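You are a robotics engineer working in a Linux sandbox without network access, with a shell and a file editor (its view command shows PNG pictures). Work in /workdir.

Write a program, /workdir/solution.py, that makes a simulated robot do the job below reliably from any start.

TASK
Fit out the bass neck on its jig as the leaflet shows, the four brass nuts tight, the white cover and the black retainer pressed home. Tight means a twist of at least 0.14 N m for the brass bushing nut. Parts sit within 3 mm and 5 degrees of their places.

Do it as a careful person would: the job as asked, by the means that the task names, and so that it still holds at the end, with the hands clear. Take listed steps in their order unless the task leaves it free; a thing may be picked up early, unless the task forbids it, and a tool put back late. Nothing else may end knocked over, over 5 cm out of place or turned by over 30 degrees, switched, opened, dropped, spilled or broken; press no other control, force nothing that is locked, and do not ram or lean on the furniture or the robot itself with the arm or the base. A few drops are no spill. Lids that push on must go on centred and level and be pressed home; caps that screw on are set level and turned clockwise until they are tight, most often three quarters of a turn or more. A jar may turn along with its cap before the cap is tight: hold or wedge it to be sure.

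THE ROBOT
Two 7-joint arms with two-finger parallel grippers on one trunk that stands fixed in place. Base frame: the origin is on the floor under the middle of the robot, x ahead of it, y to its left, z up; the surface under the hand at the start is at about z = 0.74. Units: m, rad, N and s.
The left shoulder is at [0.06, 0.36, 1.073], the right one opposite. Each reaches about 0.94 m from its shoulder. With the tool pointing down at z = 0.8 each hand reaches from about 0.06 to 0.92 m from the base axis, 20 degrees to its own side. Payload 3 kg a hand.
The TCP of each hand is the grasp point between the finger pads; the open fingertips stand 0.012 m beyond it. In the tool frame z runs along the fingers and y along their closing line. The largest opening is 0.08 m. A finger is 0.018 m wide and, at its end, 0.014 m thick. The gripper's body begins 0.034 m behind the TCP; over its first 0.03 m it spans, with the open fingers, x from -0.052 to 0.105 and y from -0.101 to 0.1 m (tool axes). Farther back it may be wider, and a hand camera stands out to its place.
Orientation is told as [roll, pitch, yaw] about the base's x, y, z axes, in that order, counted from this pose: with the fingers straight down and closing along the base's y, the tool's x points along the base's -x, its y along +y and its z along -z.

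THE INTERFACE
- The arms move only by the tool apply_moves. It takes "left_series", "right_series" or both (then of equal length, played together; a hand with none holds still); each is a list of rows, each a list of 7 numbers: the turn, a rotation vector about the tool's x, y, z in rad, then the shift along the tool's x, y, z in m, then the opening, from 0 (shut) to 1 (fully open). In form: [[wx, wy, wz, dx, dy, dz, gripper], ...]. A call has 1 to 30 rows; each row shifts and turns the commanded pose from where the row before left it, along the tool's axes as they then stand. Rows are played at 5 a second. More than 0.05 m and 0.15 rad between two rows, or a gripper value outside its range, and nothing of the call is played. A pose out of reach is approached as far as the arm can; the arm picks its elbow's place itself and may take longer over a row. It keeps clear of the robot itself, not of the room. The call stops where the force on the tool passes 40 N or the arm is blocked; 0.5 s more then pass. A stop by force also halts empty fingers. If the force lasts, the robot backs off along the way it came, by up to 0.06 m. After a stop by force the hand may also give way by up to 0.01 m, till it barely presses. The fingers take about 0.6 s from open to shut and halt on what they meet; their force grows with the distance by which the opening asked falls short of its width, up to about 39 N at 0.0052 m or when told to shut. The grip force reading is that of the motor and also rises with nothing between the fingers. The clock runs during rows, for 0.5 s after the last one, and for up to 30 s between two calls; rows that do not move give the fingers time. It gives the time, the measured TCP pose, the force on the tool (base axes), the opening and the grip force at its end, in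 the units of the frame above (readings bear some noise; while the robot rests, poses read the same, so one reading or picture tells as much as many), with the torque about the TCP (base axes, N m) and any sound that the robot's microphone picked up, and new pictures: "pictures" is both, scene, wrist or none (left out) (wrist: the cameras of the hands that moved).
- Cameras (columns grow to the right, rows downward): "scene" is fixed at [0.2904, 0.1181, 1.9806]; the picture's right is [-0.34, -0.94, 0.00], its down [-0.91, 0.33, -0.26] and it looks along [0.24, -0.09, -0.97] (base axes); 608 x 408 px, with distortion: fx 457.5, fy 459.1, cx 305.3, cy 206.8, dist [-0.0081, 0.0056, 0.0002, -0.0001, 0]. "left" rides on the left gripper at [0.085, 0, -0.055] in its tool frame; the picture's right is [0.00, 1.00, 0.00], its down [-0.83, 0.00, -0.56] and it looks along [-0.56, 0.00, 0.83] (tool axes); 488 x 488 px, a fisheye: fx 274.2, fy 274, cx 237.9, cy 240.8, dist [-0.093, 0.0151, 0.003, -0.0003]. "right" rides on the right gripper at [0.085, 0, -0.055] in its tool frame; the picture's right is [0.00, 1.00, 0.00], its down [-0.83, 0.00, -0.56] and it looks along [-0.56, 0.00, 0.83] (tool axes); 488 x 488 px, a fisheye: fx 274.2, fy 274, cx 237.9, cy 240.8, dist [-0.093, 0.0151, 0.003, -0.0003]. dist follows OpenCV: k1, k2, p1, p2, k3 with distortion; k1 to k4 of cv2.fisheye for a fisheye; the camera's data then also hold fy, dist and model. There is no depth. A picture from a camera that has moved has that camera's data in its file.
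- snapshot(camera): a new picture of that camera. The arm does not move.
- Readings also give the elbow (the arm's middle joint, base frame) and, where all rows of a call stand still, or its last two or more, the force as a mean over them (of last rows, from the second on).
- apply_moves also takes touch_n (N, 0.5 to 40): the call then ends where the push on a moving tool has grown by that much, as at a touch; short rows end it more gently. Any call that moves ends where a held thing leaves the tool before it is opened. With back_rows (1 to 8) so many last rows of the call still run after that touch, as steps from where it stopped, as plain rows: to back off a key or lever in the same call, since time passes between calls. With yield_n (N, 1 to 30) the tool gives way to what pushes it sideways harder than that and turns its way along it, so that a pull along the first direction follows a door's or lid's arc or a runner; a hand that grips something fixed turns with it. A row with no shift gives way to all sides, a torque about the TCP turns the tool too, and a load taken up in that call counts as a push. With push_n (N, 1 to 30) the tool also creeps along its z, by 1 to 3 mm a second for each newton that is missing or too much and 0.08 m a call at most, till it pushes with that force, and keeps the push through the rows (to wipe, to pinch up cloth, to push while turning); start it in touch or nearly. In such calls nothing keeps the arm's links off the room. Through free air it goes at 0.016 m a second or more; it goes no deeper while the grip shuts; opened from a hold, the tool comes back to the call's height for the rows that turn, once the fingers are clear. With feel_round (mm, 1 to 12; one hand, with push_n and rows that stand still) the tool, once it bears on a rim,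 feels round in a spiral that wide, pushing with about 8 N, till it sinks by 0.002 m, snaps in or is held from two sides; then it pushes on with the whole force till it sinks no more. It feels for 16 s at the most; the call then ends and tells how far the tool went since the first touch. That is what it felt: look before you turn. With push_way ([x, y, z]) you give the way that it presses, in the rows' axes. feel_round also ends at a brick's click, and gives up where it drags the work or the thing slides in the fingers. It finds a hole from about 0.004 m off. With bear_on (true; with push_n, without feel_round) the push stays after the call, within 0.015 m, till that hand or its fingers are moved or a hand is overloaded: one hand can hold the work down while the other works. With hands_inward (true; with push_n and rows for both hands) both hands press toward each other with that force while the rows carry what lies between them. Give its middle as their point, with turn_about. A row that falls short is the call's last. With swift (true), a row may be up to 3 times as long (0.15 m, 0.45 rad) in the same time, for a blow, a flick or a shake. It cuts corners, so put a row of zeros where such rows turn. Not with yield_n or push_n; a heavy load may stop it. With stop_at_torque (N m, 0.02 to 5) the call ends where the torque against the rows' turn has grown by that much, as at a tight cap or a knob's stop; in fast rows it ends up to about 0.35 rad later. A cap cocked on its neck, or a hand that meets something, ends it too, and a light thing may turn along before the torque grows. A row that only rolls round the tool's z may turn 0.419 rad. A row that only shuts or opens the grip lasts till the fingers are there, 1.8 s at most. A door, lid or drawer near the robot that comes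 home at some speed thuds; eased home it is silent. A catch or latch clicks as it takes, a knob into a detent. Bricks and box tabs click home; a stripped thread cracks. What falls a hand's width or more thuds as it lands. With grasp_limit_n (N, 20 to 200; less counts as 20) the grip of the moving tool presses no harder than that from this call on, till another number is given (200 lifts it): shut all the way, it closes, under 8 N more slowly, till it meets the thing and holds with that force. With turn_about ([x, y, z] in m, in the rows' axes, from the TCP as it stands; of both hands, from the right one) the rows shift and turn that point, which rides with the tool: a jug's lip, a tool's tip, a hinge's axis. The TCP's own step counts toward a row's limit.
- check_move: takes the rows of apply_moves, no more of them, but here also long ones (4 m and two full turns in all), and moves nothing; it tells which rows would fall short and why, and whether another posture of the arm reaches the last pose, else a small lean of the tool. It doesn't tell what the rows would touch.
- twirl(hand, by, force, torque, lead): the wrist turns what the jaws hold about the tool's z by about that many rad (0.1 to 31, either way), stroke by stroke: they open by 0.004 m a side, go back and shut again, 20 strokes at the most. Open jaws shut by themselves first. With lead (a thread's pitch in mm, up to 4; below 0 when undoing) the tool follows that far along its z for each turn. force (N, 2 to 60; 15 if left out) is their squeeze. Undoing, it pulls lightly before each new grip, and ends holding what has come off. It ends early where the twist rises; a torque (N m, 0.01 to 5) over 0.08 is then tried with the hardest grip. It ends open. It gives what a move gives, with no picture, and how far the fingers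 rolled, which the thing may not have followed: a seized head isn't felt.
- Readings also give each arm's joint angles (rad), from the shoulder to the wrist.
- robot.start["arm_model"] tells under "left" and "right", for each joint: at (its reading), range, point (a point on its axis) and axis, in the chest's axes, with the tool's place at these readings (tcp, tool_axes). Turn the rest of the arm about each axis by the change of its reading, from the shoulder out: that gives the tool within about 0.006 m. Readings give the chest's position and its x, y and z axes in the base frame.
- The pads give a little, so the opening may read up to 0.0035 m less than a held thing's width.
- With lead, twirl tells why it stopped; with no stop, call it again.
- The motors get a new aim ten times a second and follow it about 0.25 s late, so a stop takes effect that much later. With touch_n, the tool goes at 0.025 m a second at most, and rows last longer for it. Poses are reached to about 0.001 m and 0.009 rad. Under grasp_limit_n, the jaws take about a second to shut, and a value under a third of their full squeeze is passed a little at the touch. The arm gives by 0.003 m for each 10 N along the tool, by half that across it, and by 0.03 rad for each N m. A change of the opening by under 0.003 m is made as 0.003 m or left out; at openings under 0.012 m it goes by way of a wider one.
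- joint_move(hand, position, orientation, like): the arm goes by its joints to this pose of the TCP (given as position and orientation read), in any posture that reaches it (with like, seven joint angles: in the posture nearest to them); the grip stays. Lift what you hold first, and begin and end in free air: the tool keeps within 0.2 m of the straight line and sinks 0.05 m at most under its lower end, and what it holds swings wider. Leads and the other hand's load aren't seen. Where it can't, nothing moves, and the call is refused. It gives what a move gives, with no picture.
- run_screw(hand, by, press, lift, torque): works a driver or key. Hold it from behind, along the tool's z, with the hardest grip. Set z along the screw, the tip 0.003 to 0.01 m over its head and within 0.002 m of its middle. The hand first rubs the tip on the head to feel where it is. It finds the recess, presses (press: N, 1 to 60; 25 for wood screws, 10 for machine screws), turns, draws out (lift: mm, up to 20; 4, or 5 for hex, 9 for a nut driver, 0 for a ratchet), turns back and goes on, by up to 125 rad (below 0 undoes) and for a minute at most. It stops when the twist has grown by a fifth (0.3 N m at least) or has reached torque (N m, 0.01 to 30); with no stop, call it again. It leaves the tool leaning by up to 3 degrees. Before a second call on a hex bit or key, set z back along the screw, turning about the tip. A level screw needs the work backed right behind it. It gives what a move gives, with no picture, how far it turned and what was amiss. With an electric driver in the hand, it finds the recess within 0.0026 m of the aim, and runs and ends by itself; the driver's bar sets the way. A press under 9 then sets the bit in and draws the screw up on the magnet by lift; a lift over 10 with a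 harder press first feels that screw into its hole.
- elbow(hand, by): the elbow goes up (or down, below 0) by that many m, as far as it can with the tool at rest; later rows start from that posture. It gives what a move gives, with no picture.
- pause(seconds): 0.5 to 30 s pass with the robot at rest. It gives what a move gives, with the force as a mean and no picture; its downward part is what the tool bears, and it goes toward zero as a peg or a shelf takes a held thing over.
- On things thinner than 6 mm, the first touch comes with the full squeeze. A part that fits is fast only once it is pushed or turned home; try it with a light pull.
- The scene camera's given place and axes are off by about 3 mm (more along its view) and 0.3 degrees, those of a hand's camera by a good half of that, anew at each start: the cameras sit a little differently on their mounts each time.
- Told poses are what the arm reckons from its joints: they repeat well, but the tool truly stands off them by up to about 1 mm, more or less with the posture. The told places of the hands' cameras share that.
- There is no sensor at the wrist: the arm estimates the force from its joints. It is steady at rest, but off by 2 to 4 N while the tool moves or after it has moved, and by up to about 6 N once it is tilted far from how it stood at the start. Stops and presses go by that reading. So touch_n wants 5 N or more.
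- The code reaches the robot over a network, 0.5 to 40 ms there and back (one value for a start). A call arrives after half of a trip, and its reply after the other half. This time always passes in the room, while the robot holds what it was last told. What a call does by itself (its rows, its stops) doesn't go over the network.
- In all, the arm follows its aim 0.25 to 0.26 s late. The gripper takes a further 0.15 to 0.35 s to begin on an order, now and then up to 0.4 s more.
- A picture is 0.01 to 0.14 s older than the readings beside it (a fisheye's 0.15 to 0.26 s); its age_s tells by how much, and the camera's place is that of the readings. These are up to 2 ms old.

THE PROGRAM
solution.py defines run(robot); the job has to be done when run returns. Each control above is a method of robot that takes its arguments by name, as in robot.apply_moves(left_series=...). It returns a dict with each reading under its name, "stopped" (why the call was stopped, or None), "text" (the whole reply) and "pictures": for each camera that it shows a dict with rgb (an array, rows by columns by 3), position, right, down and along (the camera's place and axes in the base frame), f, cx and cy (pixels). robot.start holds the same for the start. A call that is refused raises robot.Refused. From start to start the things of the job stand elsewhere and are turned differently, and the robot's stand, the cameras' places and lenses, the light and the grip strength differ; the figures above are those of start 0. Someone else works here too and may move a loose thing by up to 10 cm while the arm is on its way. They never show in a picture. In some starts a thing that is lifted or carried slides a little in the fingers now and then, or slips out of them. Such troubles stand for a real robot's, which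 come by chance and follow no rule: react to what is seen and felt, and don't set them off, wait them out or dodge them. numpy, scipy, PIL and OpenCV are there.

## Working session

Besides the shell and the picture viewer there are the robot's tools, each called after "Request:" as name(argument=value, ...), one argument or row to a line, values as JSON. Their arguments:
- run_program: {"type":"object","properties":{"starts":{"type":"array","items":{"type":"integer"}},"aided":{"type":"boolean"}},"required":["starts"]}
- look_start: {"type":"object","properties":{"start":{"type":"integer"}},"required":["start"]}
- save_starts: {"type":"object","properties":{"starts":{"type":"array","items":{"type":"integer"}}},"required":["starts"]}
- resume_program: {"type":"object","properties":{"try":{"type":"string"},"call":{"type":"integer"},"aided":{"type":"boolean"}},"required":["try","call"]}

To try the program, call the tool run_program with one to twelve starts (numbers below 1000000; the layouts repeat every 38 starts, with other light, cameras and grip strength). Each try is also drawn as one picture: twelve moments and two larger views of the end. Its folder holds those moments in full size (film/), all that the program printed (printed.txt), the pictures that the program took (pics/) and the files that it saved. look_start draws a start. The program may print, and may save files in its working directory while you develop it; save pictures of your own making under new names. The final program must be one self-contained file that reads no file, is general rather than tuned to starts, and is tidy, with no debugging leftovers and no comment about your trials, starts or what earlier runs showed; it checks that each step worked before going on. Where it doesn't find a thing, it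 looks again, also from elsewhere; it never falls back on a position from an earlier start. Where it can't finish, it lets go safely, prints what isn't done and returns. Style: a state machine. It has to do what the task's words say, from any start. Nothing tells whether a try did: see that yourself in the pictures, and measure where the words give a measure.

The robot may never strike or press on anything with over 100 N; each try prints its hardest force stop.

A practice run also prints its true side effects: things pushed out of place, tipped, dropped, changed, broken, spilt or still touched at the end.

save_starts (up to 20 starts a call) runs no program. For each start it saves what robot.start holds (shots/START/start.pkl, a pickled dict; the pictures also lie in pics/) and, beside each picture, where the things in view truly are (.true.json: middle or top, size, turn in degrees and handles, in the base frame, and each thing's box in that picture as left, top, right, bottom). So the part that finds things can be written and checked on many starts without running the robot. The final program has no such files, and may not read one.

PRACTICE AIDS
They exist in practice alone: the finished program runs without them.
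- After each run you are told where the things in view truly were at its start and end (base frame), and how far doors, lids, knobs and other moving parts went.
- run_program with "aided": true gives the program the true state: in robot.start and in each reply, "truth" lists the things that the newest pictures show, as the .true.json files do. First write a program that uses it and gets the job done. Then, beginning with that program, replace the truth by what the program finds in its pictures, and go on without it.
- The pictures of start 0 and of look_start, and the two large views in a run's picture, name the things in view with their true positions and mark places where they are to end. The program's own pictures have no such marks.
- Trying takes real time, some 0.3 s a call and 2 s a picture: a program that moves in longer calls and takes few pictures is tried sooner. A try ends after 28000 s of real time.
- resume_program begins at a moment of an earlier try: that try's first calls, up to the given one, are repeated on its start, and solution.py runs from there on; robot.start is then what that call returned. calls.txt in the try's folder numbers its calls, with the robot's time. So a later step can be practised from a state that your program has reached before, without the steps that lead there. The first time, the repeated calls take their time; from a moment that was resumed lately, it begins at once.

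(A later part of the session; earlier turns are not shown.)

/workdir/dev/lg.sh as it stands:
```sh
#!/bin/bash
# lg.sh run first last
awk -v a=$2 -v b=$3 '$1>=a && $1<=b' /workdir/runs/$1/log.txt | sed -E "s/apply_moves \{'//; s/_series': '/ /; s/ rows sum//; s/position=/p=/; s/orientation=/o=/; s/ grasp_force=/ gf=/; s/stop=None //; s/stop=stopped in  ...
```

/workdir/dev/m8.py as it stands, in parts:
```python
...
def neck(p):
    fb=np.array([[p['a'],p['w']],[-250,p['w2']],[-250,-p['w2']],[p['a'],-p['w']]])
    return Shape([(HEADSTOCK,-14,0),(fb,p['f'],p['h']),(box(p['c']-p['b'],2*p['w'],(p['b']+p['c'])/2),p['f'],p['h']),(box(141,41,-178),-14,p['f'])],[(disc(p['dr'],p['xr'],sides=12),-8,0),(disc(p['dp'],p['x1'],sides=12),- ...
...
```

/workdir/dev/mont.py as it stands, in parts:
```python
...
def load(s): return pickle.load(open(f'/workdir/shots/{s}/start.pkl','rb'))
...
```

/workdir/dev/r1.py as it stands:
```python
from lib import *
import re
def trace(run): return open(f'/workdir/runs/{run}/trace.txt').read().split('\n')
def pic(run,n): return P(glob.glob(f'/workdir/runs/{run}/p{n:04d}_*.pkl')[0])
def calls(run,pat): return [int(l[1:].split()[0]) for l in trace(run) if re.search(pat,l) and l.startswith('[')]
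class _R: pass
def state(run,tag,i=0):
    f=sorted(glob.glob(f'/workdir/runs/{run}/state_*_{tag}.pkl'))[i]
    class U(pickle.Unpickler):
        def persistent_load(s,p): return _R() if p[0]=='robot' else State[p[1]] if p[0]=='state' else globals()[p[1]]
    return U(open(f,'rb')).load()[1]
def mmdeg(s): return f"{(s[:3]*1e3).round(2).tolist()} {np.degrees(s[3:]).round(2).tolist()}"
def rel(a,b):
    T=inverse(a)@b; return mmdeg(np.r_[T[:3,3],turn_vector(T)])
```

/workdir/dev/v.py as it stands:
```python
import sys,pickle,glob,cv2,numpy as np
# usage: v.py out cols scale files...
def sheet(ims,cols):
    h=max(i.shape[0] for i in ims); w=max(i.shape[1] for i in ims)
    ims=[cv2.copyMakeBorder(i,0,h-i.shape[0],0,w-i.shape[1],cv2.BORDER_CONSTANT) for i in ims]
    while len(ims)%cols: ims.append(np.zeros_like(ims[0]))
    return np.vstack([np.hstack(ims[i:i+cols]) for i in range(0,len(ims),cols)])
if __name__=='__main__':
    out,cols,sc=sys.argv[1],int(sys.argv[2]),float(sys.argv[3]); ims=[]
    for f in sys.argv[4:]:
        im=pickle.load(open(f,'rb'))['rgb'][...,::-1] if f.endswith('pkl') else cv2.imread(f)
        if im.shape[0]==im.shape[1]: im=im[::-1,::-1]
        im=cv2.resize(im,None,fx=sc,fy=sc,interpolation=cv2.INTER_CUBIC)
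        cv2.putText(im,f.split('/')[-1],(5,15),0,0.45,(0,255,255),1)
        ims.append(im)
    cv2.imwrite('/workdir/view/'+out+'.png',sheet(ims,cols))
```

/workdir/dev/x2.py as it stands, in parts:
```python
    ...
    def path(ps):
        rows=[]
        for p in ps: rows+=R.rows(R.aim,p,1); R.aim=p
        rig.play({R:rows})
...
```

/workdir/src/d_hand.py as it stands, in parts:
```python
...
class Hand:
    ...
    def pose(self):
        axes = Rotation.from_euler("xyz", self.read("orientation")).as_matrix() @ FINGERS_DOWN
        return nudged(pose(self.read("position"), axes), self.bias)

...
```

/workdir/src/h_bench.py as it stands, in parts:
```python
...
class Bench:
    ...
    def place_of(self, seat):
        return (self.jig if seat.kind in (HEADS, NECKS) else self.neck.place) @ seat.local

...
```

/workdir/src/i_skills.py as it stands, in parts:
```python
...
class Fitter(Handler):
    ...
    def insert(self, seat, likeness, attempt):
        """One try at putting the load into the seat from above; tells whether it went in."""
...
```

```bash
cd /workdir && ls runs/ | tail; ls runs/019* | head -5; cat dev/r5.py dev/r6.py; grep -E "stroke|STATE" runs/019*4/trace.txt 2>/dev/null | head -40
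```

```text
018_start20
018_start21
018_start24
018_start25
018_start32
018_start9
019_start4
019_start5
019_start6
019_start7
runs/019_start4:
calls.txt
film
film.png
log.txt
from r1 import *
NM={'machine':'machine head','washer':'headstock washer','brass':'brass bushing nut','bone':'bone string nut','retainer':'round string retainer','cover':'truss rod cover'}
for run in ('019_start4','019_start6','019_start7','019_start5'):
    kind=None; out=[]
    for l in trace(run):
        if ' MOVE ' in l: kind=l.split(' MOVE ')[1].split()[0]
        if ' sure ' in l: n0=int(l[1:].split()[0]); 
        if ' grasp ' in l: ng=int(l[1:].split()[0])
        if ' inhand ' in l and int(l[1:].split()[0])<800:
            n=int(l[1:].split()[0]); p=pic(run,n); p0=pic(run,n0)
            L=[x for x in open(f'/workdir/runs/{run}/log.txt') if x.startswith(f'{ng} ')][0]
            pos,ori=[np.array(eval(re.search(k+r'=(\[.*?\])',L).group(1))) for k in ('position','orientation')]
            G=pose(pos,ori2R(ori))
            def near(tr,T): 
                c=[t for t in tr if t['name']==NM[kind]]; 
                return min(c,key=lambda t:np.linalg.norm(np.array(t['centre'])-T[:3,3])) if c else None
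            a,b=near(p0.truth,G),near(p.truth,p.tool)
            if a and b:
                ya=a['yaw']-math.degrees(yaw_of(G[:3,:3]@FINGERS_DOWN)); yb=b['yaw']-math.degrees(yaw_of(p.tool[:3,:3]@FINGERS_DOWN))
                d=(apply(inverse(p.tool),b['centre'])-apply(inverse(G),a['centre']))*1e3
                out.append(f"{n} {kind[:4]} {d.round(1).tolist()} y{(yb-ya+180)%360-180:.0f} t{b['tilt']}{' WIDE' if 'WIDE' in l else ''}")
    print(run,' | '.join(out))
from r1 import *
REF=pickle.load(open('ref.pkl','rb'))
res=collections.defaultdict(list)
for run in ('019_start4','019_start7','019_start5'):
    J=state(run,'WASHERS'); B=J.bench; B.loose=[]; N=REF[run]; B.neck.place=N
    ns=sorted(int(os.path.basename(f)[1:5]) for f in glob.glob(f'/workdir/runs/{run}/p*.pkl')); w=calls(run,'STATE WASHERS')[0]
    NM={WASHERS:'headstock washer',NUTS:'brass bushing nut',BONES:'bone string nut',RETAINERS:'round string retainer',COVERS:'truss rod cover'}
    for n in ns:
        if n<w-6 or n>810: continue
        p=pic(run,n)
        if np.linalg.norm(p.eye-N[:3,3])>.3 or p.width<.004 : continue
        def has(kind,T): return any(t['name']==NM[kind] and np.linalg.norm(np.array(t['centre'])-middle_of(kind,T))<.012 for t in p.truth)
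        for s in B.seats[5:]:
            T=B.place_of(s)
            if s.kind is BONES: T=shifted(T,UP*.0017)
            if not p.shows(middle_of(s.kind,T)[None])[0] or np.linalg.norm(p.eye-T[:3,3])>.26: continue
            if s.kind is WASHERS and has(NUTS,T): continue
            if np.linalg.norm(p.tool[:2,3]-T[:2,3])<.02 and not has(s.kind,T): continue
            G=[shifted(T,UP*h*MM)@l for h in ((0,3,6) if s.kind is NUTS else (0,)) for l in likenesses(s.kind)[:4 if s.kind is NUTS else 1]]
            f=max((fit(s.kind.shape,g,[p],slack(1.2,.5,1.5,4*(s.kind.period>10)),(4,3,2,1.5),B.terrain()) for g in G),key=lambda f:f.support)
            t=p.sample(p.project(apply(f.place,s.kind.filling)),p.tones)
            res[s.kind.name,has(s.kind,T)].append((f.support,np.median(t[:,2]),tones_fit(s.kind,f.place,[p]),f.count))
for k in sorted(res):
    a=np.array(res[k]); print(k,len(a),'support',np.percentile(a[:,0],(0,10,50,90,100)).round(2),'green',np.percentile(a[:,1],(0,10,50,90,100)).round(2),'tones',a[:,2].mean().round(2))
[49 t=129] STATE CLEAR real 241
[73 t=170] STATE RECOVER real 304
[81 t=186] STATE CLEAR real 325
[100 t=225] STATE MACHINE_HEADS real 394
[167 t=345] STATE NECK real 617
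[198 t=399] STATE WASHERS real 707
[267 t=494] STATE NUTS real 934
[283 t=515] STATE NUTS real 972
[291 t=527]   stroke h=5.8 w 0.0185->0.0185 j -2.347->1.843 calls 2 T=0.04 F=[0.3, 1.4, 0.8] False
[296 t=538]   stroke h=4.3 w 0.0185->0.0185 j -3.042->1.838 calls 2 T=0.19 F=[-2.6, 1.4, 1.5] False
[308 t=554]   stroke h=3.5 w 0.0185->0.0185 j -3.035->1.742 calls 9 T=0.01 F=[-0.2, -0.6, 1.1] False
[313 t=564]   stroke h=2.5 w 0.0185->0.0185 j -2.136->1.852 calls 2 T=0.02 F=[-1.4, 1.9, 0.6] False
[318 t=573]   stroke h=1.6 w 0.0185->0.0185 j -3.037->1.838 calls 2 T=0.07 F=[0.4, 1.1, 4.0] False
[323 t=585]   stroke h=0.5 w 0.0185->0.0185 j -3.06->1.834 calls 2 T=0.05 F=[0.4, 0.1, 0.3] False
[328 t=599]   stroke h=0.1 w 0.0185->0.0185 j -3.047->1.838 calls 2 T=0.02 F=[-0.1, 1.2, 0.9] False
[338 t=615]   stroke h=0.0 w 0.0185->0.0192 j -3.058->0.351 calls 7 T=0.38 F=[-0.1, 1.8, 2.6] True
[340 t=618] STATE RECOVER real 1297
[348 t=632] STATE NUTS real 1330
[367 t=658] STATE NUTS real 1405
[374 t=669]   stroke h=5.9 w 0.0182->0.0182 j -3.264->1.831 calls 2 T=0.23 F=[-3.0, 2.0, 3.9] False
[379 t=680]   stroke h=4.3 w 0.0185->0.0185 j -3.019->1.833 calls 2 T=0.08 F=[-1.3, -0.1, 3.9] False
[400 t=703]   stroke h=3.0 w 0.0185->0.0185 j -3.007->1.848 calls 18 T=0.04 F=[0.5, 0.1, 0.6] False
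[405 t=713]   stroke h=2.1 w 0.0185->0.0185 j -2.997->1.834 calls 2 T=0.1 F=[-0.2, -0.3, 5.3] False
[410 t=726]   stroke h=1.0 w 0.0185->0.0185 j -3.019->1.833 calls 2 T=0.02 F=[-1.5, 1.0, 0.8] False
[422 t=747]   stroke h=0.6 w 0.0185->0.0185 j -3.032->1.745 calls 9 T=0.06 F=[0.4, 0.8, 0.1] False
[427 t=759]   stroke h=0.4 w 0.0185->0.0185 j -2.122->1.843 calls 2 T=0.07 F=[-0.3, 0.7, 0.9] False
[438 t=775]   stroke h=-0.1 w 0.0185->0.0196 j -3.023->-0.546 calls 8 T=0.51 F=[-1.5, 0.2, 3.1] True
[440 t=777] STATE RECOVER real 1805
[448 t=795] STATE NUTS real 1831
[465 t=820] STATE NUTS real 1879
[472 t=830]   stroke h=4.9 w 0.0185->0.0185 j -3.288->1.848 calls 2 T=0.02 F=[-0.6, 1.9, -0.1] False
[477 t=840]   stroke h=3.6 w 0.0185->0.0185 j -3.1->1.852 calls 2 T=0.07 F=[-0.9, 1.1, -0.2] False
[482 t=850]   stroke h=2.7 w 0.0185->0.0185 j -3.1->1.85 calls 2 T=0.14 F=[-2.5, 0.3, 2.8] False
[487 t=863]   stroke h=1.1 w 0.0185->0.0185 j -3.11->1.862 calls 2 T=0.07 F=[-0.3, 0.5, 1.6] False
[492 t=878]   stroke h=1.4 w 0.0185->0.0185 j -3.094->1.854 calls 2 T=0.06 F=[-2.8, 2.7, 0.2] False
[505 t=900]   stroke h=1.5 w 0.0185->0.0185 j -3.114->1.862 calls 10 T=0.01 F=[0.3, -1.0, 0.5] False
[510 t=913]   stroke h=1.3 w 0.0185->0.0185 j -3.096->1.848 calls 2 T=-0.05 F=[-1.3, -0.3, -0.1] False
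[518 t=925]   stroke h=1.2 w 0.0182->0.0189 j -3.1->-1.695 calls 5 T=0.39 F=[0.7, -1.7, 0.7] True
[520 t=927] STATE RECOVER real 2218
[528 t=942] STATE NUTS real 2243
```

```bash
cd /workdir && dev/lg.sh 019_start4 284 341 210; tail -3 runs/019_start4/trace.txt; grep -E "stroke" runs/019_start7/trace.txt | cut -c1-120 | head -20
```

```text
284 t=516.3 right 1 [-0.0041 -0.0105 -0.009 0.0 0.0001 0.0121] g=0.337'} -> p=[0.6399 -0.0599 0.8541] o=[0.006 0.007 1.307] F=[-0.1 -0.1 -0.8] T=[0.05 0.02 0.11] w=0.028 gf=0.1 :: 
285 t=517.4 right 3 [0.0019 -0.0029 -0.0001 0.0001 -0.0 0.0251] g=0.337'} -> p=[0.6392 -0.0602 0.8294] o=[0.002 0.0 1.307] F=[-0.4 0.7 -0.8] T=[-0.03 0.0 0.08] w=0.028 gf=0.1 :: 
286 t=518.7 right 4 [0.0003 -0.0001 -0.0001 -0.0 -0.0002 0.0002] g=0.337'} -> p=[0.6396 -0.0601 0.8292] o=[0.002 0.0 1.307] F=[-0.4 0.5 -0.2] T=[-0.04 0.0 0.08] w=0.028 gf=0.1 :: 
287 t=519.7 right 2 [0.0 0.0 0.0 -0.0 -0.0 0.008] g=0.337' 'touch_n': 7} -> p=[0.6397 -0.0602 0.8208] o=[0.002 0.0 1.307] F=[-0.8 0.3 0.4] T=[-0.04 -0.08 0.05] w=0.028 gf=0.0 :: 
288 t=521.4 right 6 [0.0 0.0 -2.0944 0.0 0.0 0.0] g=0.337'} -> p=[0.6401 -0.0607 0.8203] o=[-0.004 -0.005 -2.878] F=[-1.4 1.1 1.8] T=[-0.08 -0.08 0.05] w=0.028 gf=0.1 :: 
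289 t=522.7 right 1 [0.0 0.0 0.0 0.0 0.0 0.0] g=0.000' 'grasp_limit_n': 27} -> p=[0.6397 -0.06 0.8208] o=[-0.002 -0.005 -2.88] F=[-0.9 0.7 1.7] T=[-0.02 -0.05 0.05] w=0.0185 gf=24.3 :: 
290 t=525.9 right 11 [0.0 0.0 4.2239 0.0 0.0 0.0007] g=0.000' 'stop_at_torque': 0.17} -> p=[0.6396 -0.0601 0.8203] o=[0.0 -0.002 -0.827] F=[-0.9 1.4 2.7] T=[-0.09 -0.01 0.03] w=0.0185 gf=24.0 :: 
291 t=526.6 right 1 [0.0 0.0 0.2869 0.0 0.0 0.0] g=0.000' 'stop_at_torque': 0.17} -> p=[0.6395 -0.06 0.8203] o=[-0.002 -0.002 -1.112] F=[0.3 1.4 0.8] T=[-0.14 0.04 0.04] w=0.0185 gf=24.6 :: 
292 t=527.7 right 1 [0.0 0.0 0.0 0.0 0.0 0.0] g=0.337'} -> p=[0.6395 -0.0602 0.82] o=[-0.005 0.005 -1.112] F=[0.2 1.3 0.4] T=[-0.13 -0.01 0.03] w=0.0266 gf=0.1 :: 
293 t=531.6 right 13 [0.0 0.0 -5.236 0.0 0.0 0.0] g=0.337'} -> p=[0.6399 -0.06 0.8192] o=[-0.003 -0.002 -2.159] F=[-0.5 0.3 0.8] T=[0.06 -0.1 0.09] w=0.0266 gf=0.0 :: 
294 t=533.5 right 1 [0.0 0.0 0.0 0.0 0.0 0.0] g=0.000' 'grasp_limit_n': 27} -> p=[0.6395 -0.0596 0.8193] o=[-0.003 -0.002 -2.159] F=[-1.0 0.6 0.9] T=[0.07 0.05 0.09] w=0.0185 gf=24.4 :: 
295 t=536.8 right 12 [0.0 0.0 4.9189 0.0 0.0 0.0008] g=0.000' 'stop_at_torque': 0.17} -> p=[0.6393 -0.0599 0.8189] o=[-0.002 0.002 -0.791] F=[-3.4 1.9 2.3] T=[-0.04 -0.01 0.16] w=0.0185 gf=24.3 :: 
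296 t=537.5 right 1 [0.0 0.0 0.3199 0.0 0.0 0.0001] g=0.000' 'stop_at_torque': 0.17} -> p=[0.6395 -0.0599 0.8189] o=[-0.005 0.002 -1.113] F=[-2.6 1.4 1.5] T=[0.01 -0.02 0.19] w=0.0185 gf=24.7 :: 
297 t=538.6 right 1 [0.0 0.0 0.0 0.0 0.0 0.0] g=0.337'} -> p=[0.6395 -0.06 0.8188] o=[-0.005 0.002 -1.112] F=[-0.8 -0.1 0.9] T=[0.01 -0.06 0.18] w=0.0266 gf=0.1 :: 
298 t=541.8 right 13 [0.0 0.0 -5.236 0.0 0.0 0.0] g=0.337'} -> p=[0.6393 -0.0598 0.8184] o=[0.0 -0.002 -2.15] F=[-0.1 0.4 0.8] T=[-0.01 -0.03 0.0] w=0.0266 gf=0.1 :: 
299 t=542.9 right 1 [0.0 0.0 0.0 0.0 0.0 0.0] g=0.000' 'grasp_limit_n': 27} -> p=[0.6397 -0.0602 0.8185] o=[0.0 0.0 -2.159] F=[0.2 0.1 1.5] T=[-0.01 -0.02 -0.04] w=0.0185 gf=24.1 :: 
300 t=546.4 right 12 [0.0 0.0 4.9119 0.0 0.0 0.0008] g=0.000' 'stop_at_torque': 0.17} -> STOP9 the torque grew by the a p=[0.6391 -0.06 0.818] o=[0.002 -0.002 0.89] F=[-0.4 1.3 0.5] T=[-0.22 -0.01 0.05] w=0.018
301 t=547.4 right 2 [0.0 0.0 0.08 0.0 0.0 0.0] g=0.000'} -> p=[0.6391 -0.06 0.818] o=[0.0 -0.002 0.81] F=[0.7 0.9 1.4] T=[-0.07 0.09 0.0] w=0.0185 gf=25.0 :: 
302 t=548.3 right 2 [0.0 0.0 0.08 0.0 0.0 0.0] g=0.000'} -> p=[0.6391 -0.06 0.818] o=[0.0 -0.002 0.729] F=[-0.1 0.8 0.8] T=[-0.1 -0.02 0.03] w=0.0185 gf=24.7 :: 
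303 t=549.2 right 2 [0.0 0.0 0.08 0.0 0.0 0.0] g=0.000'} -> p=[0.6391 -0.06 0.8179] o=[0.0 -0.002 0.649] F=[-0.2 0.6 1.1] T=[-0.07 -0.02 0.02] w=0.0185 gf=25.3 :: 
304 t=550.1 right 2 [0.0 0.0 0.08 0.0 0.0 0.0] g=0.000'} -> p=[0.6391 -0.06 0.8179] o=[0.0 -0.002 0.572] F=[-0.8 0.1 0.9] T=[-0.06 -0.07 0.08] w=0.0185 gf=24.5 :: 
305 t=551.1 right 2 [0.0 0.0 0.08 0.0 0.0 0.0] g=0.000'} -> p=[0.6391 -0.06 0.8179] o=[0.0 -0.002 0.485] F=[-1.0 0.4 0.1] T=[-0.13 -0.06 0.03] w=0.0185 gf=24.5 :: 
306 t=552.0 right 2 [0.0 0.0 0.08 0.0 0.0 0.0] g=0.000'} -> p=[0.6391 -0.06 0.8179] o=[0.0 -0.002 0.408] F=[-0.4 1.0 -0.6] T=[-0.16 -0.1 0.03] w=0.0185 gf=24.9 :: 
307 t=552.9 right 2 [0.0 0.0 0.08 0.0 0.0 0.0] g=0.000'} -> p=[0.6394 -0.0601 0.8179] o=[0.0 0.0 0.33] F=[-1.9 1.8 -0.5] T=[-0.2 -0.01 0.08] w=0.0185 gf=24.9 :: 
308 t=554.3 right 4 [0.0 0.0 1.3249 0.0 0.0 0.0002] g=0.000' 'stop_at_torque': 0.17} -> p=[0.6393 -0.0599 0.8178] o=[0.002 0.0 -0.996] F=[-0.2 -0.6 1.1] T=[0.07 -0.02 0.01] w=0.0185 gf=25.1 :: 
309 t=555.4 right 1 [0.0 0.0 0.0 0.0 0.0 0.0] g=0.337'} -> p=[0.6393 -0.0599 0.8177] o=[0.002 0.0 -0.995] F=[-0.3 -1.2 1.1] T=[0.08 -0.03 0.03] w=0.0266 gf=0.1 :: 
310 t=558.1 right 11 [0.0 0.0 -4.1888 0.0 0.0 0.0] g=0.337'} -> p=[0.6393 -0.0604 0.8176] o=[-0.002 0.0 -3.084] F=[0.5 1.0 1.5] T=[0.1 0.05 0.0] w=0.0266 gf=0.1 :: 
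311 t=559.4 right 1 [0.0 0.0 0.0 0.0 0.0 0.0] g=0.000' 'grasp_limit_n': 27} -> p=[0.6398 -0.0602 0.8175] o=[-0.002 0.002 -3.088] F=[0.7 0.7 1.6] T=[0.08 0.06 -0.01] w=0.0185 gf=24.9 :: 
312 t=562.8 right 10 [0.0 0.0 4.0129 0.0 0.0 0.0006] g=0.000' 'stop_at_torque': 0.17} -> p=[0.6393 -0.0599 0.817] o=[0.002 0.003 -0.829] F=[-2.5 0.2 2.2] T=[-0.02 0.06 0.13] w=0.0185 gf=24.9 :: 
313 t=563.5 right 1 [0.0 0.0 0.2919 0.0 0.0 0.0] g=0.000' 'stop_at_torque': 0.17} -> p=[0.6393 -0.0599 0.817] o=[0.002 0.003 -1.115] F=[-1.4 1.9 0.6] T=[-0.17 -0.07 0.02] w=0.0185 gf=24.9 :: 
314 t=564.9 right 1 [0.0 0.0 0.0 0.0 0.0 0.0] g=0.337'} -> p=[0.6394 -0.0602 0.8168] o=[0.0 0.003 -1.113] F=[-0.9 0.8 0.1] T=[-0.11 -0.08 0.04] w=0.0266 gf=0.1 :: 
315 t=568.0 right 13 [0.0 0.0 -5.236 0.0 0.0 0.0] g=0.337'} -> p=[0.6398 -0.0603 0.8168] o=[0.0 0.005 -2.152] F=[-0.4 1.1 0.7] T=[-0.16 -0.15 0.12] w=0.0266 gf=0.1 :: 
316 t=569.2 right 1 [0.0 0.0 0.0 0.0 0.0 0.0] g=0.000' 'grasp_limit_n': 27} -> p=[0.6397 -0.0602 0.8166] o=[0.0 0.003 -2.157] F=[-0.6 0.7 0.9] T=[-0.12 -0.19 0.14] w=0.0185 gf=25.0 :: 
317 t=572.1 right 12 [0.0 0.0 4.9139 0.0 0.0 0.0008] g=0.000' 'stop_at_torque': 0.17} -> p=[0.6395 -0.0599 0.816] o=[0.002 0.002 -0.796] F=[-1.0 1.0 3.5] T=[-0.11 0.0 0.0] w=0.0185 gf=24.9 :: 
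318 t=572.8 right 1 [0.0 0.0 0.3009 0.0 0.0 0.0] g=0.000' 'stop_at_torque': 0.17} -> p=[0.6396 -0.0599 0.8159] o=[0.002 0.0 -1.091] F=[0.4 1.1 4.0] T=[-0.05 0.11 0.07] w=0.0185 gf=24.4 :: 
319 t=574.0 right 1 [0.0 0.0 0.0 0.0 0.0 0.0] g=0.337'} -> p=[0.6394 -0.0603 0.8155] o=[0.0 0.002 -1.089] F=[0.9 0.3 1.5] T=[-0.01 0.08 0.06] w=0.0266 gf=0.1 :: 
320 t=577.1 right 13 [0.0 0.0 -5.236 0.0 0.0 0.0] g=0.337'} -> p=[0.6392 -0.0606 0.8156] o=[-0.002 0.001 -2.127] F=[-0.6 1.0 0.2] T=[-0.13 -0.03 0.05] w=0.0266 gf=0.0 :: 
321 t=578.4 right 1 [0.0 0.0 0.0 0.0 0.0 0.0] g=0.000' 'grasp_limit_n': 27} -> p=[0.6393 -0.0606 0.8155] o=[0.0 0.002 -2.133] F=[-0.3 1.0 -0.1] T=[-0.12 0.01 0.06] w=0.0185 gf=24.5 :: 
322 t=584.3 right 25 [0.0 0.0 4.9369 0.0 0.0 0.0008] g=0.000' 'stop_at_torque': 0.17} -> p=[0.6398 -0.0603 0.815] o=[0.0 0.002 -0.792] F=[0.1 0.7 0.0] T=[-0.07 -0.12 0.0] w=0.0185 gf=24.3 :: 
323 t=585.3 right 2 [0.0 0.0 0.3059 0.0 0.0 0.0] g=0.000' 'stop_at_torque': 0.17} -> p=[0.6397 -0.0603 0.815] o=[0.0 0.002 -1.092] F=[0.4 0.1 0.3] T=[-0.09 0.03 0.05] w=0.0185 gf=24.5 :: 
324 t=586.4 right 1 [0.0 0.0 0.0 0.0 0.0 0.0] g=0.337'} -> p=[0.6397 -0.0603 0.815] o=[0.0 0.002 -1.092] F=[0.6 0.5 0.3] T=[-0.07 0.04 0.08] w=0.0266 gf=0.1 :: 
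325 t=589.5 right 13 [0.0 0.0 -5.236 0.0 0.0 0.0] g=0.337'} -> p=[0.6389 -0.06 0.8153] o=[0.002 0.001 -2.131] F=[1.4 1.6 0.3] T=[-0.17 0.21 -0.02] w=0.0266 gf=0.1 :: 
326 t=590.8 right 1 [0.0 0.0 0.0 0.0 0.0 0.0] g=0.000' 'grasp_limit_n': 27} -> p=[0.6391 -0.0605 0.8151] o=[0.0 0.002 -2.145] F=[0.8 1.4 0.3] T=[-0.13 0.16 0.01] w=0.0185 gf=24.5 :: 
327 t=598.0 right 25 [0.0 0.0 4.9239 0.0 0.0 0.0008] g=0.000' 'stop_at_torque': 0.17} -> p=[0.6396 -0.0601 0.8146] o=[0.002 0.0 -0.778] F=[-0.8 1.0 1.1] T=[-0.09 -0.06 0.08] w=0.0185 gf=24.1 :: 
328 t=598.9 right 2 [0.0 0.0 0.3039 0.0 0.0 0.0] g=0.000' 'stop_at_torque': 0.17} -> p=[0.6395 -0.0602 0.8147] o=[0.0 0.0 -1.081] F=[-0.1 1.2 0.9] T=[-0.11 0.03 0.02] w=0.0185 gf=24.8 :: 
329 t=600.0 right 1 [0.0 0.0 0.0 0.0 0.0 0.0] g=0.337'} -> p=[0.6398 -0.0605 0.8158] o=[0.002 0.0 -1.083] F=[-0.1 1.7 0.9] T=[-0.17 0.02 -0.02] w=0.0266 gf=0.2 :: 
330 t=603.1 right 13 [0.0 0.0 -5.236 0.0 0.0 0.0] g=0.337'} -> p=[0.6393 -0.0609 0.8152] o=[0.002 0.003 -2.122] F=[-0.5 1.9 0.3] T=[-0.28 0.01 0.11] w=0.0266 gf=0.1 :: 
331 t=604.3 right 1 [0.0 0.0 0.0 0.0 0.0 0.0] g=0.000' 'grasp_limit_n': 27} -> p=[0.6396 -0.0599 0.815] o=[0.002 0.003 -2.131] F=[-0.1 2.2 0.8] T=[-0.3 0.03 0.08] w=0.0185 gf=24.3 :: 
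332 t=609.8 right 25 [0.0 0.0 4.9349 0.0 0.0 0.0008] g=0.000' 'stop_at_torque': 0.17} -> STOP18 the torque grew by the a p=[0.6392 -0.0603 0.8148] o=[0.002 0.001 1.035] F=[-1.4 0.6 0.6] T=[0.0 -0.09 0.1] w=0.01
333 t=610.8 right 2 [0.0 0.0 0.08 0.0 0.0 0.0] g=0.000'} -> p=[0.6392 -0.0602 0.8148] o=[0.002 0.0 0.965] F=[-1.2 0.3 0.2] T=[-0.02 -0.16 0.35] w=0.0185 gf=24.3 :: 
334 t=611.7 right 2 [0.0 0.0 0.08 0.0 0.0 0.0] g=0.000'} -> p=[0.6392 -0.0602 0.8148] o=[0.002 0.0 0.887] F=[-2.2 0.3 0.5] T=[0.08 -0.12 0.34] w=0.0185 gf=24.6 :: 
335 t=612.6 right 2 [0.0 0.0 0.08 0.0 0.0 0.0] g=0.000'} -> p=[0.6392 -0.0602 0.8148] o=[0.002 0.0 0.806] F=[-1.5 -0.8 0.5] T=[0.05 -0.06 0.32] w=0.0185 gf=24.7 :: 
336 t=613.5 right 2 [0.0 0.0 0.08 0.0 0.0 0.0] g=0.000'} -> p=[0.6392 -0.0602 0.815] o=[0.003 -0.001 0.728] F=[0.2 0.3 0.6] T=[-0.15 0.01 0.37] w=0.0185 gf=24.3 :: 
337 t=614.5 right 2 [0.0 0.0 0.08 0.0 0.0 0.0] g=0.000'} -> p=[0.6392 -0.0601 0.8152] o=[0.001 -0.001 0.651] F=[-0.2 0.4 0.4] T=[-0.04 -0.06 0.42] w=0.0189 gf=26.2 :: 
338 t=615.4 right 2 [0.0 0.0 0.08 0.0 0.0 0.0] g=0.000'} -> p=[0.6394 -0.0599 0.8152] o=[0.0 -0.002 0.564] F=[-0.1 1.8 2.6] T=[-0.17 -0.04 0.38] w=0.0192 gf=28.0 :: 
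339 t=616.5 right 1 [0.0 0.0 0.0 0.0 0.0 0.0] g=0.337'} -> p=[0.6394 -0.0603 0.8148] o=[0.0 -0.002 0.555] F=[-0.4 1.7 0.9] T=[-0.18 -0.07 0.09] w=0.0273 gf=0.1 :: 
340 t=617.6 pause {'seconds': 0.5} -> p=[0.6394 -0.0602 0.815] o=[0.0 -0.002 0.555] F=[-0.4 1.7 0.8] T=[-0.17 -0.08 0.1] w=0.0273 gf=0.1 :: 
341 t=618.7 right 3 [0.0 0.0 0.0 -0.0001 -0.0 -0.04] g=0.337'} -> p=[0.6395 -0.0605 0.8551] o=[0.0 -0.003 0.555] F=[0.8 1.0 1.2] T=[-0.07 0.03 0.06] w=0.0273 gf=0.0 :: 
[716 t=1263]  seen_in cover 2 True [-0.34, 1.37, -6.02] [0.43, 1.31, -0.33] s=0.70 n=280 off [-1.3, -0.2, -0.0]  TRUE [0.616, 0.049, 0.798] -90.0 0
[717 t=1264] STATE DONE real 2946
The neck is fitted out.
[270 t=467]   stroke h=5.9 w 0.0182->0.0182 j -3.248->1.869 calls 2 T=-0.18 F=[-0.6, -3.2, 3.2] False
[275 t=478]   stroke h=4.6 w 0.0182->0.0182 j -3.101->1.866 calls 2 T=-0.14 F=[2.1, 0.8, 2.7] False
[287 t=494]   stroke h=3.0 w 0.0185->0.0185 j -3.119->1.803 calls 9 T=-0.09 F=[-0.7, -2.8, -0.3] False
[292 t=504]   stroke h=2.8 w 0.0185->0.0185 j -3.185->1.873 calls 2 T=-0.19 F=[-0.5, 0.3, 4.0] False
[297 t=518]   stroke h=1.1 w 0.0186->0.0185 j -3.129->1.871 calls 2 T=-0.18 F=[0.4, 0.1, 0.7] False
[302 t=529]   stroke h=1.6 w 0.0182->0.0182 j -3.124->1.878 calls 2 T=-0.25 F=[0.0, -0.1, 3.4] False
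[307 t=541]   stroke h=0.2 w 0.0185->0.0185 j -3.135->1.873 calls 2 T=-0.24 F=[0.1, 1.1, 0.0] False
[326 t=561]   stroke h=-0.3 w 0.0182->0.019 j -3.143->-1.751 calls 16 T=0.23 F=[0.1, 1.5, 0.2] True
[359 t=610]   stroke h=6.0 w 0.0182->0.0182 j -2.377->1.759 calls 3 T=-0.12 F=[0.5, -0.2, 1.3] False
[364 t=619]   stroke h=5.6 w 0.0182->0.0182 j -2.255->1.866 calls 2 T=-0.12 F=[1.5, 3.1, 0.9] False
[369 t=629]   stroke h=4.7 w 0.0182->0.0182 j -3.121->1.873 calls 2 T=-0.08 F=[0.1, -0.1, 4.0] False
[389 t=651]   stroke h=2.8 w 0.0185->0.0185 j -3.145->1.803 calls 17 T=-0.07 F=[-0.4, 0.3, 0.1] False
[394 t=661]   stroke h=2.1 w 0.0185->0.0185 j -3.215->1.873 calls 2 T=-0.15 F=[0.0, -0.2, 2.9] False
[399 t=674]   stroke h=0.3 w 0.0185->0.0185 j -3.159->1.869 calls 2 T=-0.11 F=[1.0, 1.6, -0.3] False
[404 t=688]   stroke h=0.2 w 0.0185->0.0185 j -3.156->1.874 calls 2 T=-0.13 F=[0.4, 1.0, -0.4] False
[423 t=713]   stroke h=0.9 w 0.0182->0.0194 j -3.154->0.29 calls 16 T=0.06 F=[0.7, 1.5, 0.7] True
[455 t=761]   stroke h=6.0 w 0.0182->0.0182 j -3.206->1.873 calls 2 T=-0.2 F=[0.4, 0.7, 2.9] False
[460 t=770]   stroke h=4.8 w 0.0182->0.0182 j -3.149->1.878 calls 2 T=-0.11 F=[1.3, 0.9, 2.5] False
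[465 t=780]   stroke h=3.3 w 0.0182->0.0182 j -3.152->1.871 calls 2 T=-0.15 F=[0.5, 1.1, 3.5] False
[477 t=796]   stroke h=2.1 w 0.0185->0.0185 j -3.157->1.754 calls 9 T=-0.14 F=[1.2, 1.2, 2.8] False
```

```bash
cd /workdir && cat runs/019_start*/log.txt | grep -v "stop=None" | sed -E 's/.*stop=(.*) position=.*/\1/; s/[0-9.]+/N/g' | sort | uniq -c | sort -rn | cut -c1-330; echo; cat runs/019_start*/log.txt | sed -E 's/.* :: //; s/stopped in row.*//; s/stops so far[^|]*//; s/[0-9.]+/N/g' | sort | uniq -c | sort -rn | head -20 | cut -c1-330; python3 -c "
import json;d=json.load(open('/workdir/shots/4/pics/000_scene.true.json')) if 0 else None" ; ls shots/4 shots/4/pics; cat dev/r4.py
```

```text
     78 stopped in row N (right hand): the force on the tool changed by as much as was asked; the commanded pose now lies on the row's line, as far along as the tool got
     45 stopped in row N (right hand): the torque grew by the amount asked; the commanded pose is now the measured one
     10 stopped in row N (right hand): it sank and bears again, or is held from two sides; the commanded pose is now the measured one
      2 stopped in row N (right hand): the held thing left the tool; the commanded pose is now the measured one
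      1 stopped in row N (right hand): the force on the tool passed its limit at N N (the readings are from after the stop); the commanded pose is now the measured one
      1 stopped in row N (left hand): the force on the tool changed by as much as was asked; the commanded pose now lies on the row's line, as far along as the tool got

   3088 
      6 the right tool went since the first touch: [-N, N, -N] | 
      6 heard: snap
      3 the right tool went since the first touch: [-N, N, -N]
      2 | 
      2 the right tool went since the first touch: [N, N, -N] | 
      2 the right tool went since the first touch: [N, -N, -N]
      1 the right tool went since the first touch: [N, -N, N] | 
      1 the right tool went since the first touch: [N, -N, -N] | 
      1 the right tool went since the first touch: [-N, -N, N] | 
      1 the right tool went since the first touch: [-N, -N, -N]
      1 right hand out of reach, approached as far as the arm can: row N (row N: the arm would meet the other arm; short by N m and N rad)
      1 right hand out of reach, approached as far as the arm can: row N (row N: joint N, N at its end (N is at the shoulder); short by N m and N rad)
      1 left hand out of reach, approached as far as the arm can: row N (row N: the arm would meet the other arm; short by N m and N rad)
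      1 heard: thud | 
      1 heard: pop
shots/4:
pics
start.pkl

shots/4/pics:
000_left.json
000_left.png
000_left.true.json
000_right.json
000_right.png
000_right.true.json
000_scene.json
000_scene.png
000_scene.true.json
from r1 import *
exec(open('harness.py').read().split('def true_pose')[1].split('def find_state')[0].join(['def true_pose','']))
ims=[]
for run,n in (('019_start4',157),('019_start6',86),('019_start4',140)):
    p=pic(run,n); t=min([t for t in p.truth if t['name']=='machine head'],key=lambda t:np.linalg.norm(np.array(t['centre'])-p.tool[:3,3])); T=true_pose(t)
    H=inverse(p.tool)@T; ideal=pose([0,0,.029],turn([0,0,0])@H[:3,:3])
    for x in (-2.5,0,2.5):
        f=fit(MACHINE_HEAD,shifted(ideal,[x*MM,0,0]),[p.from_tool()],np.r_[2*MM,.5*MM,2*MM,np.radians([2,8,5])],(5,3,2,1.5,1.5))
        print(run,n,x,mmdeg(step_between(ideal,f.place)),round(f.support,2),f.count)
        if x!=-2.5: ims.append(zoom(p,p.tool[:3,3]-UP*.005,.036,420,[(MACHINE_HEAD,p.tool@f.place)],g=.8))
show(ims[0::2]+ims[1::2],3)
```

```bash
cd /workdir && grep -l "out of reach" runs/019_start*/log.txt; grep -h -B3 -A1 "out of reach" runs/019_start*/log.txt | cut -c1-420 | sed -E "s/apply_moves \{'//; s/force=.*width/ width/"; grep -h -B1 "heard: pop" runs/019_start*/log.txt | cut -c1-200;  python3 -c "
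import json;d=json.load(open('/workdir/shots/4/pics/000_scene.true.json')); d=d if isinstance(d,list) else d.get('things',d); print([ (t['name']) for t in d]); print([t for t in d if 'jig' in t['name']])"; cat dev/r3.py dev/r2.py
```

```text
runs/019_start6/log.txt
110 t=237.6 right_series': '1 rows sum [0.0, 0.0, 0.0, 0.0, 0.0, 0.0] g=0.255'} -> stop=None position=[0.5409, -0.0453, 0.8441] orientation=[-0.002, -0.017, 2.105]  width=0.0202 grasp_force=0.1 :: 
111 t=238.7 pause {'seconds': 0.5} -> stop=None position=[0.5409, -0.0454, 0.844] orientation=[-0.002, -0.017, 2.105]  width=0.0202 grasp_force=0.0 :: 
112 t=240.9 right_series': '7 rows sum [0.0031, 0.0193, 0.5188, -0.312, 0.0733, 0.0399] g=0.875'} -> stop=None position=[0.3724, 0.2321, 0.8073] orientation=[-0.003, 0.007, 1.585]  width=0.0697 grasp_force=0.1 :: 
113 t=242.3 left_series': '18 rows sum [-0.0804, 0.1017, 1.5679, -0.3863, -0.4188, 0.1943] g=1.000'} -> stop=None position=[0.3778, 0.3633, 1.0298] orientation=[0.003, 0.031, -0.471]  width=0.0801 grasp_force=0.1 :: left hand out of reach, approached as far as the arm can: row 4 (row 4: the arm would meet the other arm; short by 0.004 m and 0.017 rad)
114 t=243.3 pause {'seconds': 0.5} -> stop=None position=[0.3723, 0.2321, 0.8074] orientation=[-0.002, 0.003, 1.588]  width=0.0697 grasp_force=0.1 :: 
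115 t=244.1 right_series': '3 rows sum [0.0, 0.0, 0.0, 0.0002, -0.0001, -0.04] g=0.875'} -> stop=None position=[0.3725, 0.2321, 0.81] orientation=[-0.002, 0.003, 1.588]  width=0.0697 grasp_force=0.0 :: right hand out of reach, approached as far as the arm can: row 1 (row 1: the arm would meet the other arm; short by 0.011 m and 0.0 rad)
116 t=245.6 left_series': '4 rows sum [0.008, -0.0304, -0.4714, 0.0517, 0.1782, -0.0195] g=1.000'} -> stop=None position=[0.38, 0.5502, 1.0503] orientation=[0.0, 0.0, 0.004]  width=0.0801 grasp_force=0.1 :: 
--
123 t=259.2 right_series': '15 rows sum [-0.2099, 0.0018, 2.0847, -0.0004, -0.004, -0.0003] g=1.000'} -> stop=None position=[0.3799, -0.065, 0.8327] orientation=[0.0, 0.099, 1.044]  width=0.0795 grasp_force=0.1 :: 
124 t=260.0 right_series': '1 rows sum [0.0, 0.0, 0.0, 0.0, 0.0, 0.0] g=1.000'} -> stop=None position=[0.3799, -0.065, 0.8326] orientation=[0.0, 0.099, 1.049]  width=0.0795 grasp_force=0.0 :: 
125 t=261.1 pause {'seconds': 0.5} -> stop=None position=[0.3799, -0.065, 0.8326] orientation=[0.0, 0.099, 1.049]  width=0.0795 grasp_force=0.0 :: 
126 t=263.0 right_series': '7 rows sum [0.0279, -0.0961, -0.5402, -0.2812, 0.0907, 0.011] g=0.875'} -> stop=None position=[0.3758, 0.1023, 0.8179] orientation=[0.0, 0.042, 1.351]  width=0.0697 grasp_force=0.2 :: right hand out of reach, approached as far as the arm can: row 4 (row 4: joint 1, 2 at its end (1 is at the shoulder); short by 0.004 m and 0.0
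127 t=264.1 pause {'seconds': 0.5} -> stop=None position=[0.3758, 0.102, 0.818] orientation=[-0.003, 0.042, 1.351]  width=0.0697 grasp_force=0.1 :: 
878 t=1792.9 apply_moves {'right_series': '1 rows sum [0.0, 0.0, 0.0, 0.0, 0.0, 0.0] g=0.000'} -> stop=None position=[0.5652, 0.1592, 0.8119] orientation=[0.002, -0.005, 1.59] force=[-2.1, -1.9, -0.1]
879 t=1793.8 apply_moves {'right_series': '2 rows sum [0.0, 0.0, 0.0, -0.0, -0.0, -0.015] g=0.000'} -> stop=None position=[0.5651, 0.1591, 0.8265] orientation=[0.002, -0.005, 1.592] force=[-2.8, -1.6,
['machine head', 'machine head', 'machine head', 'machine head', 'bass neck', 'headstock washer', 'headstock washer', 'headstock washer', 'headstock washer', 'bone string nut', 'brass bushing nut', 'brass bushing nut', 'brass bushing nut', 'brass bushing nut', 'truss rod cover', 'round string retainer']
[]
from r1 import *
ims=[]; REF={}
for run in ('019_start4','019_start7','019_start5'):
    J=state(run,'WASHERS'); B=J.bench; N0=B.neck.place
    ns=sorted(int(os.path.basename(f)[1:5]) for f in glob.glob(f'/workdir/runs/{run}/p*.pkl'))
    n2=calls(run,'STATE BONE')[0]
    V=[pic(run,n) for n in ns if n2-20<n<=n2+130]; V=[v for v in V if np.linalg.norm(v.eye-N0[:3,3])<.22 and v.shows(N0[None,:3,3])[0]]
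    N=fit(HEAD,N0,V,slack(3,3,1,1),(4,3,2,1.5,1.5)).place; REF[run]=N
    for n in [n for n in calls(run,' base ') if n>n2][:6]:
        p=pic(run,n); f=fit(HEAD,N,[p],slack(1,.3,.05,.3),(4,3,2,1.5)); print(run,n,rel(N,f.place),round(f.support,2),f.count,'eye',(apply(inverse(N),p.eye)*1e3).round())
    if run=='019_start4':
        for n in (647,689):
            p=pic(run,n); ims.append(zoom(p,apply(N,[-.09,0,0]),.05,600,[(HEAD,N)]))
pickle.dump(REF,open('ref.pkl','wb'))
show(ims,2)
from r1 import *
for run in ('019_start4','019_start7','019_start5'):
    J=state(run,'WASHERS'); B=J.bench; N0=B.neck.place
    print(run,'neck0 rel jig',rel(B.jig,N0))
    ns=sorted(int(os.path.basename(f)[1:5]) for f in glob.glob(f'/workdir/runs/{run}/p*.pkl'))
    w,n1,n2=calls(run,'STATE WASHERS')[0],calls(run,'STATE NUTS')[0],calls(run,'STATE BONE')[0]
    for name,a,b in (('washers',w-8,n1),('nuts',n1,n2),('after',n2-20,n2+130)):
        V=[pic(run,n) for n in ns if a<n<=b]; V=[v for v in V if np.linalg.norm(v.eye-N0[:3,3])<.22 and v.shows(N0[None,:3,3])[0]]
        f=fit(HEAD,N0,V,slack(3,3,1,1),(4,3,2,1.5,1.5)); print(' ',name,len(V),rel(B.jig,f.place),round(f.support,2))
```

```bash
cd /workdir && grep -h -E " push " runs/019_start*/trace.txt | cut -c1-190; python3 - <<'E'
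import sys; sys.path.insert(0,'dev')
import os; os.chdir('dev')
from r1 import *
for run in ('019_start4','019_start7','019_start5'):
    B=state(run,'COVER').bench
    print(run,[round((B.place_of(s)@pose([0,0,s.kind.shape.corners[:,2].max()+.012]))[2,3]*1e3,1) for s in B.seats[-2:]], B.neck.place[2,3])
E
cat dev/lib.py | head -40
```

```text
[129 t=285]  push 8 {'feel_round': 3} went [-1.1, -0.6, -3.7] z 799.6 F [1.3, 1.6, -0.7] ['stopped in row 3 (right hand): it sank and bears again, or is held from two sides; the com']
[163 t=341]  push 8 {'feel_round': 3} went [1.4, 0.7, -0.1] z 799.8 F [-2.4, -0.6, 3.1] ['stopped in row 3 (right hand): it sank and bears again, or is held from two sides; the com']
[670 t=1190]  push 15 {'feel_round': 2} went [-0.3, -0.2, -7.2] z 815.4 F [2.7, 3.4, 7.1] []
[677 t=1201]  push 22 {} went [0.0, 0.3, -1.4] z 822.5 F [-5.7, -4.4, 22.8] ['heard: snap']
[678 t=1203]  push 30 {} went [0.0, 0.1, 0.0] z 822.5 F [-7.7, -6.1, 28.8] []
[700 t=1237]  push 22 {} went [-0.2, 0.5, -1.5] z 815.1 F [-5.5, -4.2, 22.5] ['heard: snap']
[701 t=1239]  push 30 {} went [0.0, 0.3, 0.0] z 815.1 F [-7.5, -6.4, 29.9] []
[58 t=172]  push 5 {} went [-77.3, -19.1, -1.6] z 759.9 F [0.1, -0.3, -0.4] []
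[168 t=382]  push 8 {'feel_round': 3} went [0.5, -1.6, -5.1] z 799.3 F [-1.1, 0.0, 2.5] ['stopped in row 3 (right hand): it sank and bears again, or is held from two sides; the com']
[683 t=1312]  push 15 {'feel_round': 2} went [-0.4, 0.1, -7.1] z 815.3 F [-0.9, -2.1, 4.6] ['stopped in row 3 (right hand): it sank and bears again, or is held from two sides; the com']
[689 t=1322]  push 22 {} went [-0.2, 0.1, -1.4] z 821.8 F [-8.1, -6.7, 23.3] ['heard: snap']
[690 t=1324]  push 30 {} went [0.1, 0.2, 0.0] z 821.8 F [-7.6, -7.5, 30.9] []
[761 t=1525]  push 12 {'feel_round': 2} went [2.4, -4.3, -3.9] z 810.3 F [3.6, -4.7, 7.2] []
[794 t=1579]  push 12 {'feel_round': 2} went [-1.8, 2.7, -4.3] z 810.4 F [-1.2, -3.3, 3.1] ['stopped in row 3 (right hand): it sank and bears again, or is held from two sides; the com']
[800 t=1590]  push 22 {} went [-0.3, 0.2, -1.3] z 814.0 F [-6.7, -7.0, 22.8] ['heard: snap']
[801 t=1592]  push 30 {} went [0.2, 0.2, -0.1] z 813.9 F [-5.9, -7.7, 29.7] []
[825 t=1650]  push 5 {} went [-77.2, -20.6, -13.2] z 806.4 F [0.0, -2.9, 1.8] []
[905 t=1849]  push 12 {'feel_round': 2} went [-4.6, 2.3, -3.7] z 811.3 F [-4.2, -10.6, 9.5] []
[938 t=1916]  push 12 {'feel_round': 2} went [-1.9, 6.6, -4.3] z 810.9 F [-4.6, -2.9, 8.3] []
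[988 t=2013]  push 12 {'feel_round': 2} went [-3.3, 0.7, -4.6] z 811.1 F [-0.6, -0.7, 1.2] ['stopped in row 3 (right hand): it sank and bears again, or is held from two sides; the com']
[1017 t=2061]  push 12 {'feel_round': 2} went [1.2, 5.0, -4.7] z 810.7 F [-0.3, -2.4, 1.3] ['stopped in row 3 (right hand): it sank and bears again, or is held from two sides; the com']
[1074 t=2162]  push 22 {} went [0.6, 0.9, -0.1] z 820.4 F [-7.4, -7.4, 21.0] []
[1075 t=2164]  push 30 {} went [1.8, 1.2, 0.0] z 820.4 F [-2.8, -2.7, 1.4] ['stopped in row 3 (right hand): the force on the tool passed its limit at 40 N (the reading']
[1105 t=2224]  push 12 {'feel_round': 2} went [-2.5, 6.6, -4.6] z 810.8 F [-6.4, -2.5, 6.8] []
[1130 t=2282]  push 5 {} went [-77.6, -21.0, -12.7] z 808.8 F [-1.3, -4.3, 2.6] []
[1183 t=2433]  push 5 {} went [-77.5, -19.8, -18.3] z 803.3 F [0.5, -2.5, 0.4] []
[1232 t=2572]  push 5 {} went [-77.0, -19.9, -14.5] z 806.5 F [0.0, -2.4, -0.3] []
[93 t=209]  push 8 {'feel_round': 3} went [0.2, -5.4, -3.6] z 801.5 F [-3.9, -3.2, 10.4] []
[651 t=1068]  push 8 {'feel_round': 2} went [0.1, -0.9, -0.2] z 825.0 F [0.3, 3.0, -0.2] ['stopped in row 3 (right hand): it sank and bears again, or is held from two sides; the com']
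[658 t=1092]  push 8 {'feel_round': 2} went [-1.3, 0.3, -0.3] z 824.9 F [-3.7, -1.8, 8.2] []
[670 t=1114]  push 8 {'feel_round': 3} went [-0.6, 0.1, -4.3] z 824.9 F [-0.2, 0.7, 1.5] ['stopped in row 3 (right hand): it sank and bears again, or is held from two sides; the com']
[677 t=1128]  push 8 {'feel_round': 3} went [-1.8, 0.0, -0.2] z 824.5 F [1.1, -0.3, 1.4] ['stopped in row 3 (right hand): it sank and bears again, or is held from two sides; the com']
[701 t=1165]  push 22 {} went [0.0, 0.0, -1.4] z 822.0 F [-6.3, -1.3, 21.4] ['heard: snap']
[702 t=1167]  push 30 {} went [0.2, 0.1, -0.1] z 821.9 F [-9.2, -2.2, 28.8] []
[738 t=1225]  push 22 {} went [-0.6, 0.2, -1.1] z 814.6 F [-6.6, -1.2, 21.5] ['heard: snap']
[739 t=1227]  push 30 {} went [-0.3, 0.5, 0.0] z 814.6 F [-11.1, -0.6, 29.7] []
019_start4 [np.float64(822.3), np.float64(814.0)] 0.798781446251784
019_start7 [np.float64(822.0), np.float64(813.6)] 0.7984895526717531
019_start5 [np.float64(822.1), np.float64(813.6)] 0.7985708799389443
"""loads the src parts into one namespace for offline work"""
import sys,glob,pickle,os
sys.path.insert(0,'/workdir/dev')
for _f in sorted(glob.glob('/workdir/src/*.py')): exec(compile(open(_f).read(),_f,'exec'))
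from v import sheet
def ori2R(o): return Rotation.from_euler('xyz',o).as_matrix()@FINGERS_DOWN
def P(f,mount=None):
    import re
    d=pickle.load(open(f,'rb'))
    if 'told' in d:
        p=Picture.__new__(Picture); p.__dict__.update(d); p.rgb=p.rgb.astype(np.float32)
        p.tool=p.told@inverse(CAMERA_SEAT)
        if mount is not None: p.place=p.told@mount
    else:
        p=Picture(d,0.08,np.eye(4) if mount is None else mount,None); p.truth=d.get('truth')
    p.name=f
    return p
def PP(g,mount=None): return [P(f,mount) for f in sorted(glob.glob('/workdir/runs/'+g))]
def gam(im,g=0.6): return (255*(np.clip(im,0,255)/255.)**g).astype(np.uint8)
def zoom(p,at,half,n=400,things=(),g=.7,terrain=None):
    at=np.array(at,float); a=at-p.eye; d=np.linalg.norm(a); a/=d
    r=-p.place[:3,0]; r=unit(r-a*(r@a)); dn=np.cross(a,r)
    t=(np.arange(n)+.5)/n*2-1; X,Y=np.meshgrid(t*half,t*half)
    im=gam(p.sample(p.project(at+X[...,None]*r+Y[...,None]*dn),how=cv2.INTER_CUBIC)[...,::-1],g).copy()
    for S,T in things:
        idx,_,_=visible_edges(S,T,p,terrain); Q=apply(T,S.points[idx])-p.eye; Q=Q/(Q@a)[:,None]*d
        for q in Q: cv2.circle(im,(int((q@r/half+1)/2*n),int((q@dn/half+1)/2*n)),1,(0,0,255),-1)
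    return im
def ortho(p,T,half,res=0.00025,grid=0.01,g=0.7):
    hx,hy=(half,half) if np.isscalar(half) else half
    a=np.arange(-hx,hx,res)+res/2; b=np.arange(hy,-hy,-res)-res/2; A,B=np.meshgrid(a,b)
    im=gam(p.sample(p.project(apply(T,np.stack([A,B,0*A],-1))),how=cv2.INTER_CUBIC)[...,::-1],g).copy()
    if grid:
        for x in np.arange(-int(hx/grid),int(hx/grid)+1)*grid:
            for y in np.arange(-int(hy/grid),int(hy/grid)+1)*grid:
                cv2.circle(im,(int(round((x+hx)/res-.5)),int(round((hy-y)/res-.5))),3 if abs(x)+abs(y)<1e-9 else 1,(0,255,255),-1)
    return im
def show(ims,cols,name='a'): cv2.imwrite(f'/workdir/view/{name}.png',sheet(ims,cols))
def fmt(T): return f"{(T[:3,3]*1e3).round(2).tolist()} {np.degrees(turn_vector(T)).round(2).tolist()}"
def fitpar(make,par,Ts,views,free,dof=slack(3,3,0,3),reaches=(3,2,1.5,1.5),terrain=None):
```

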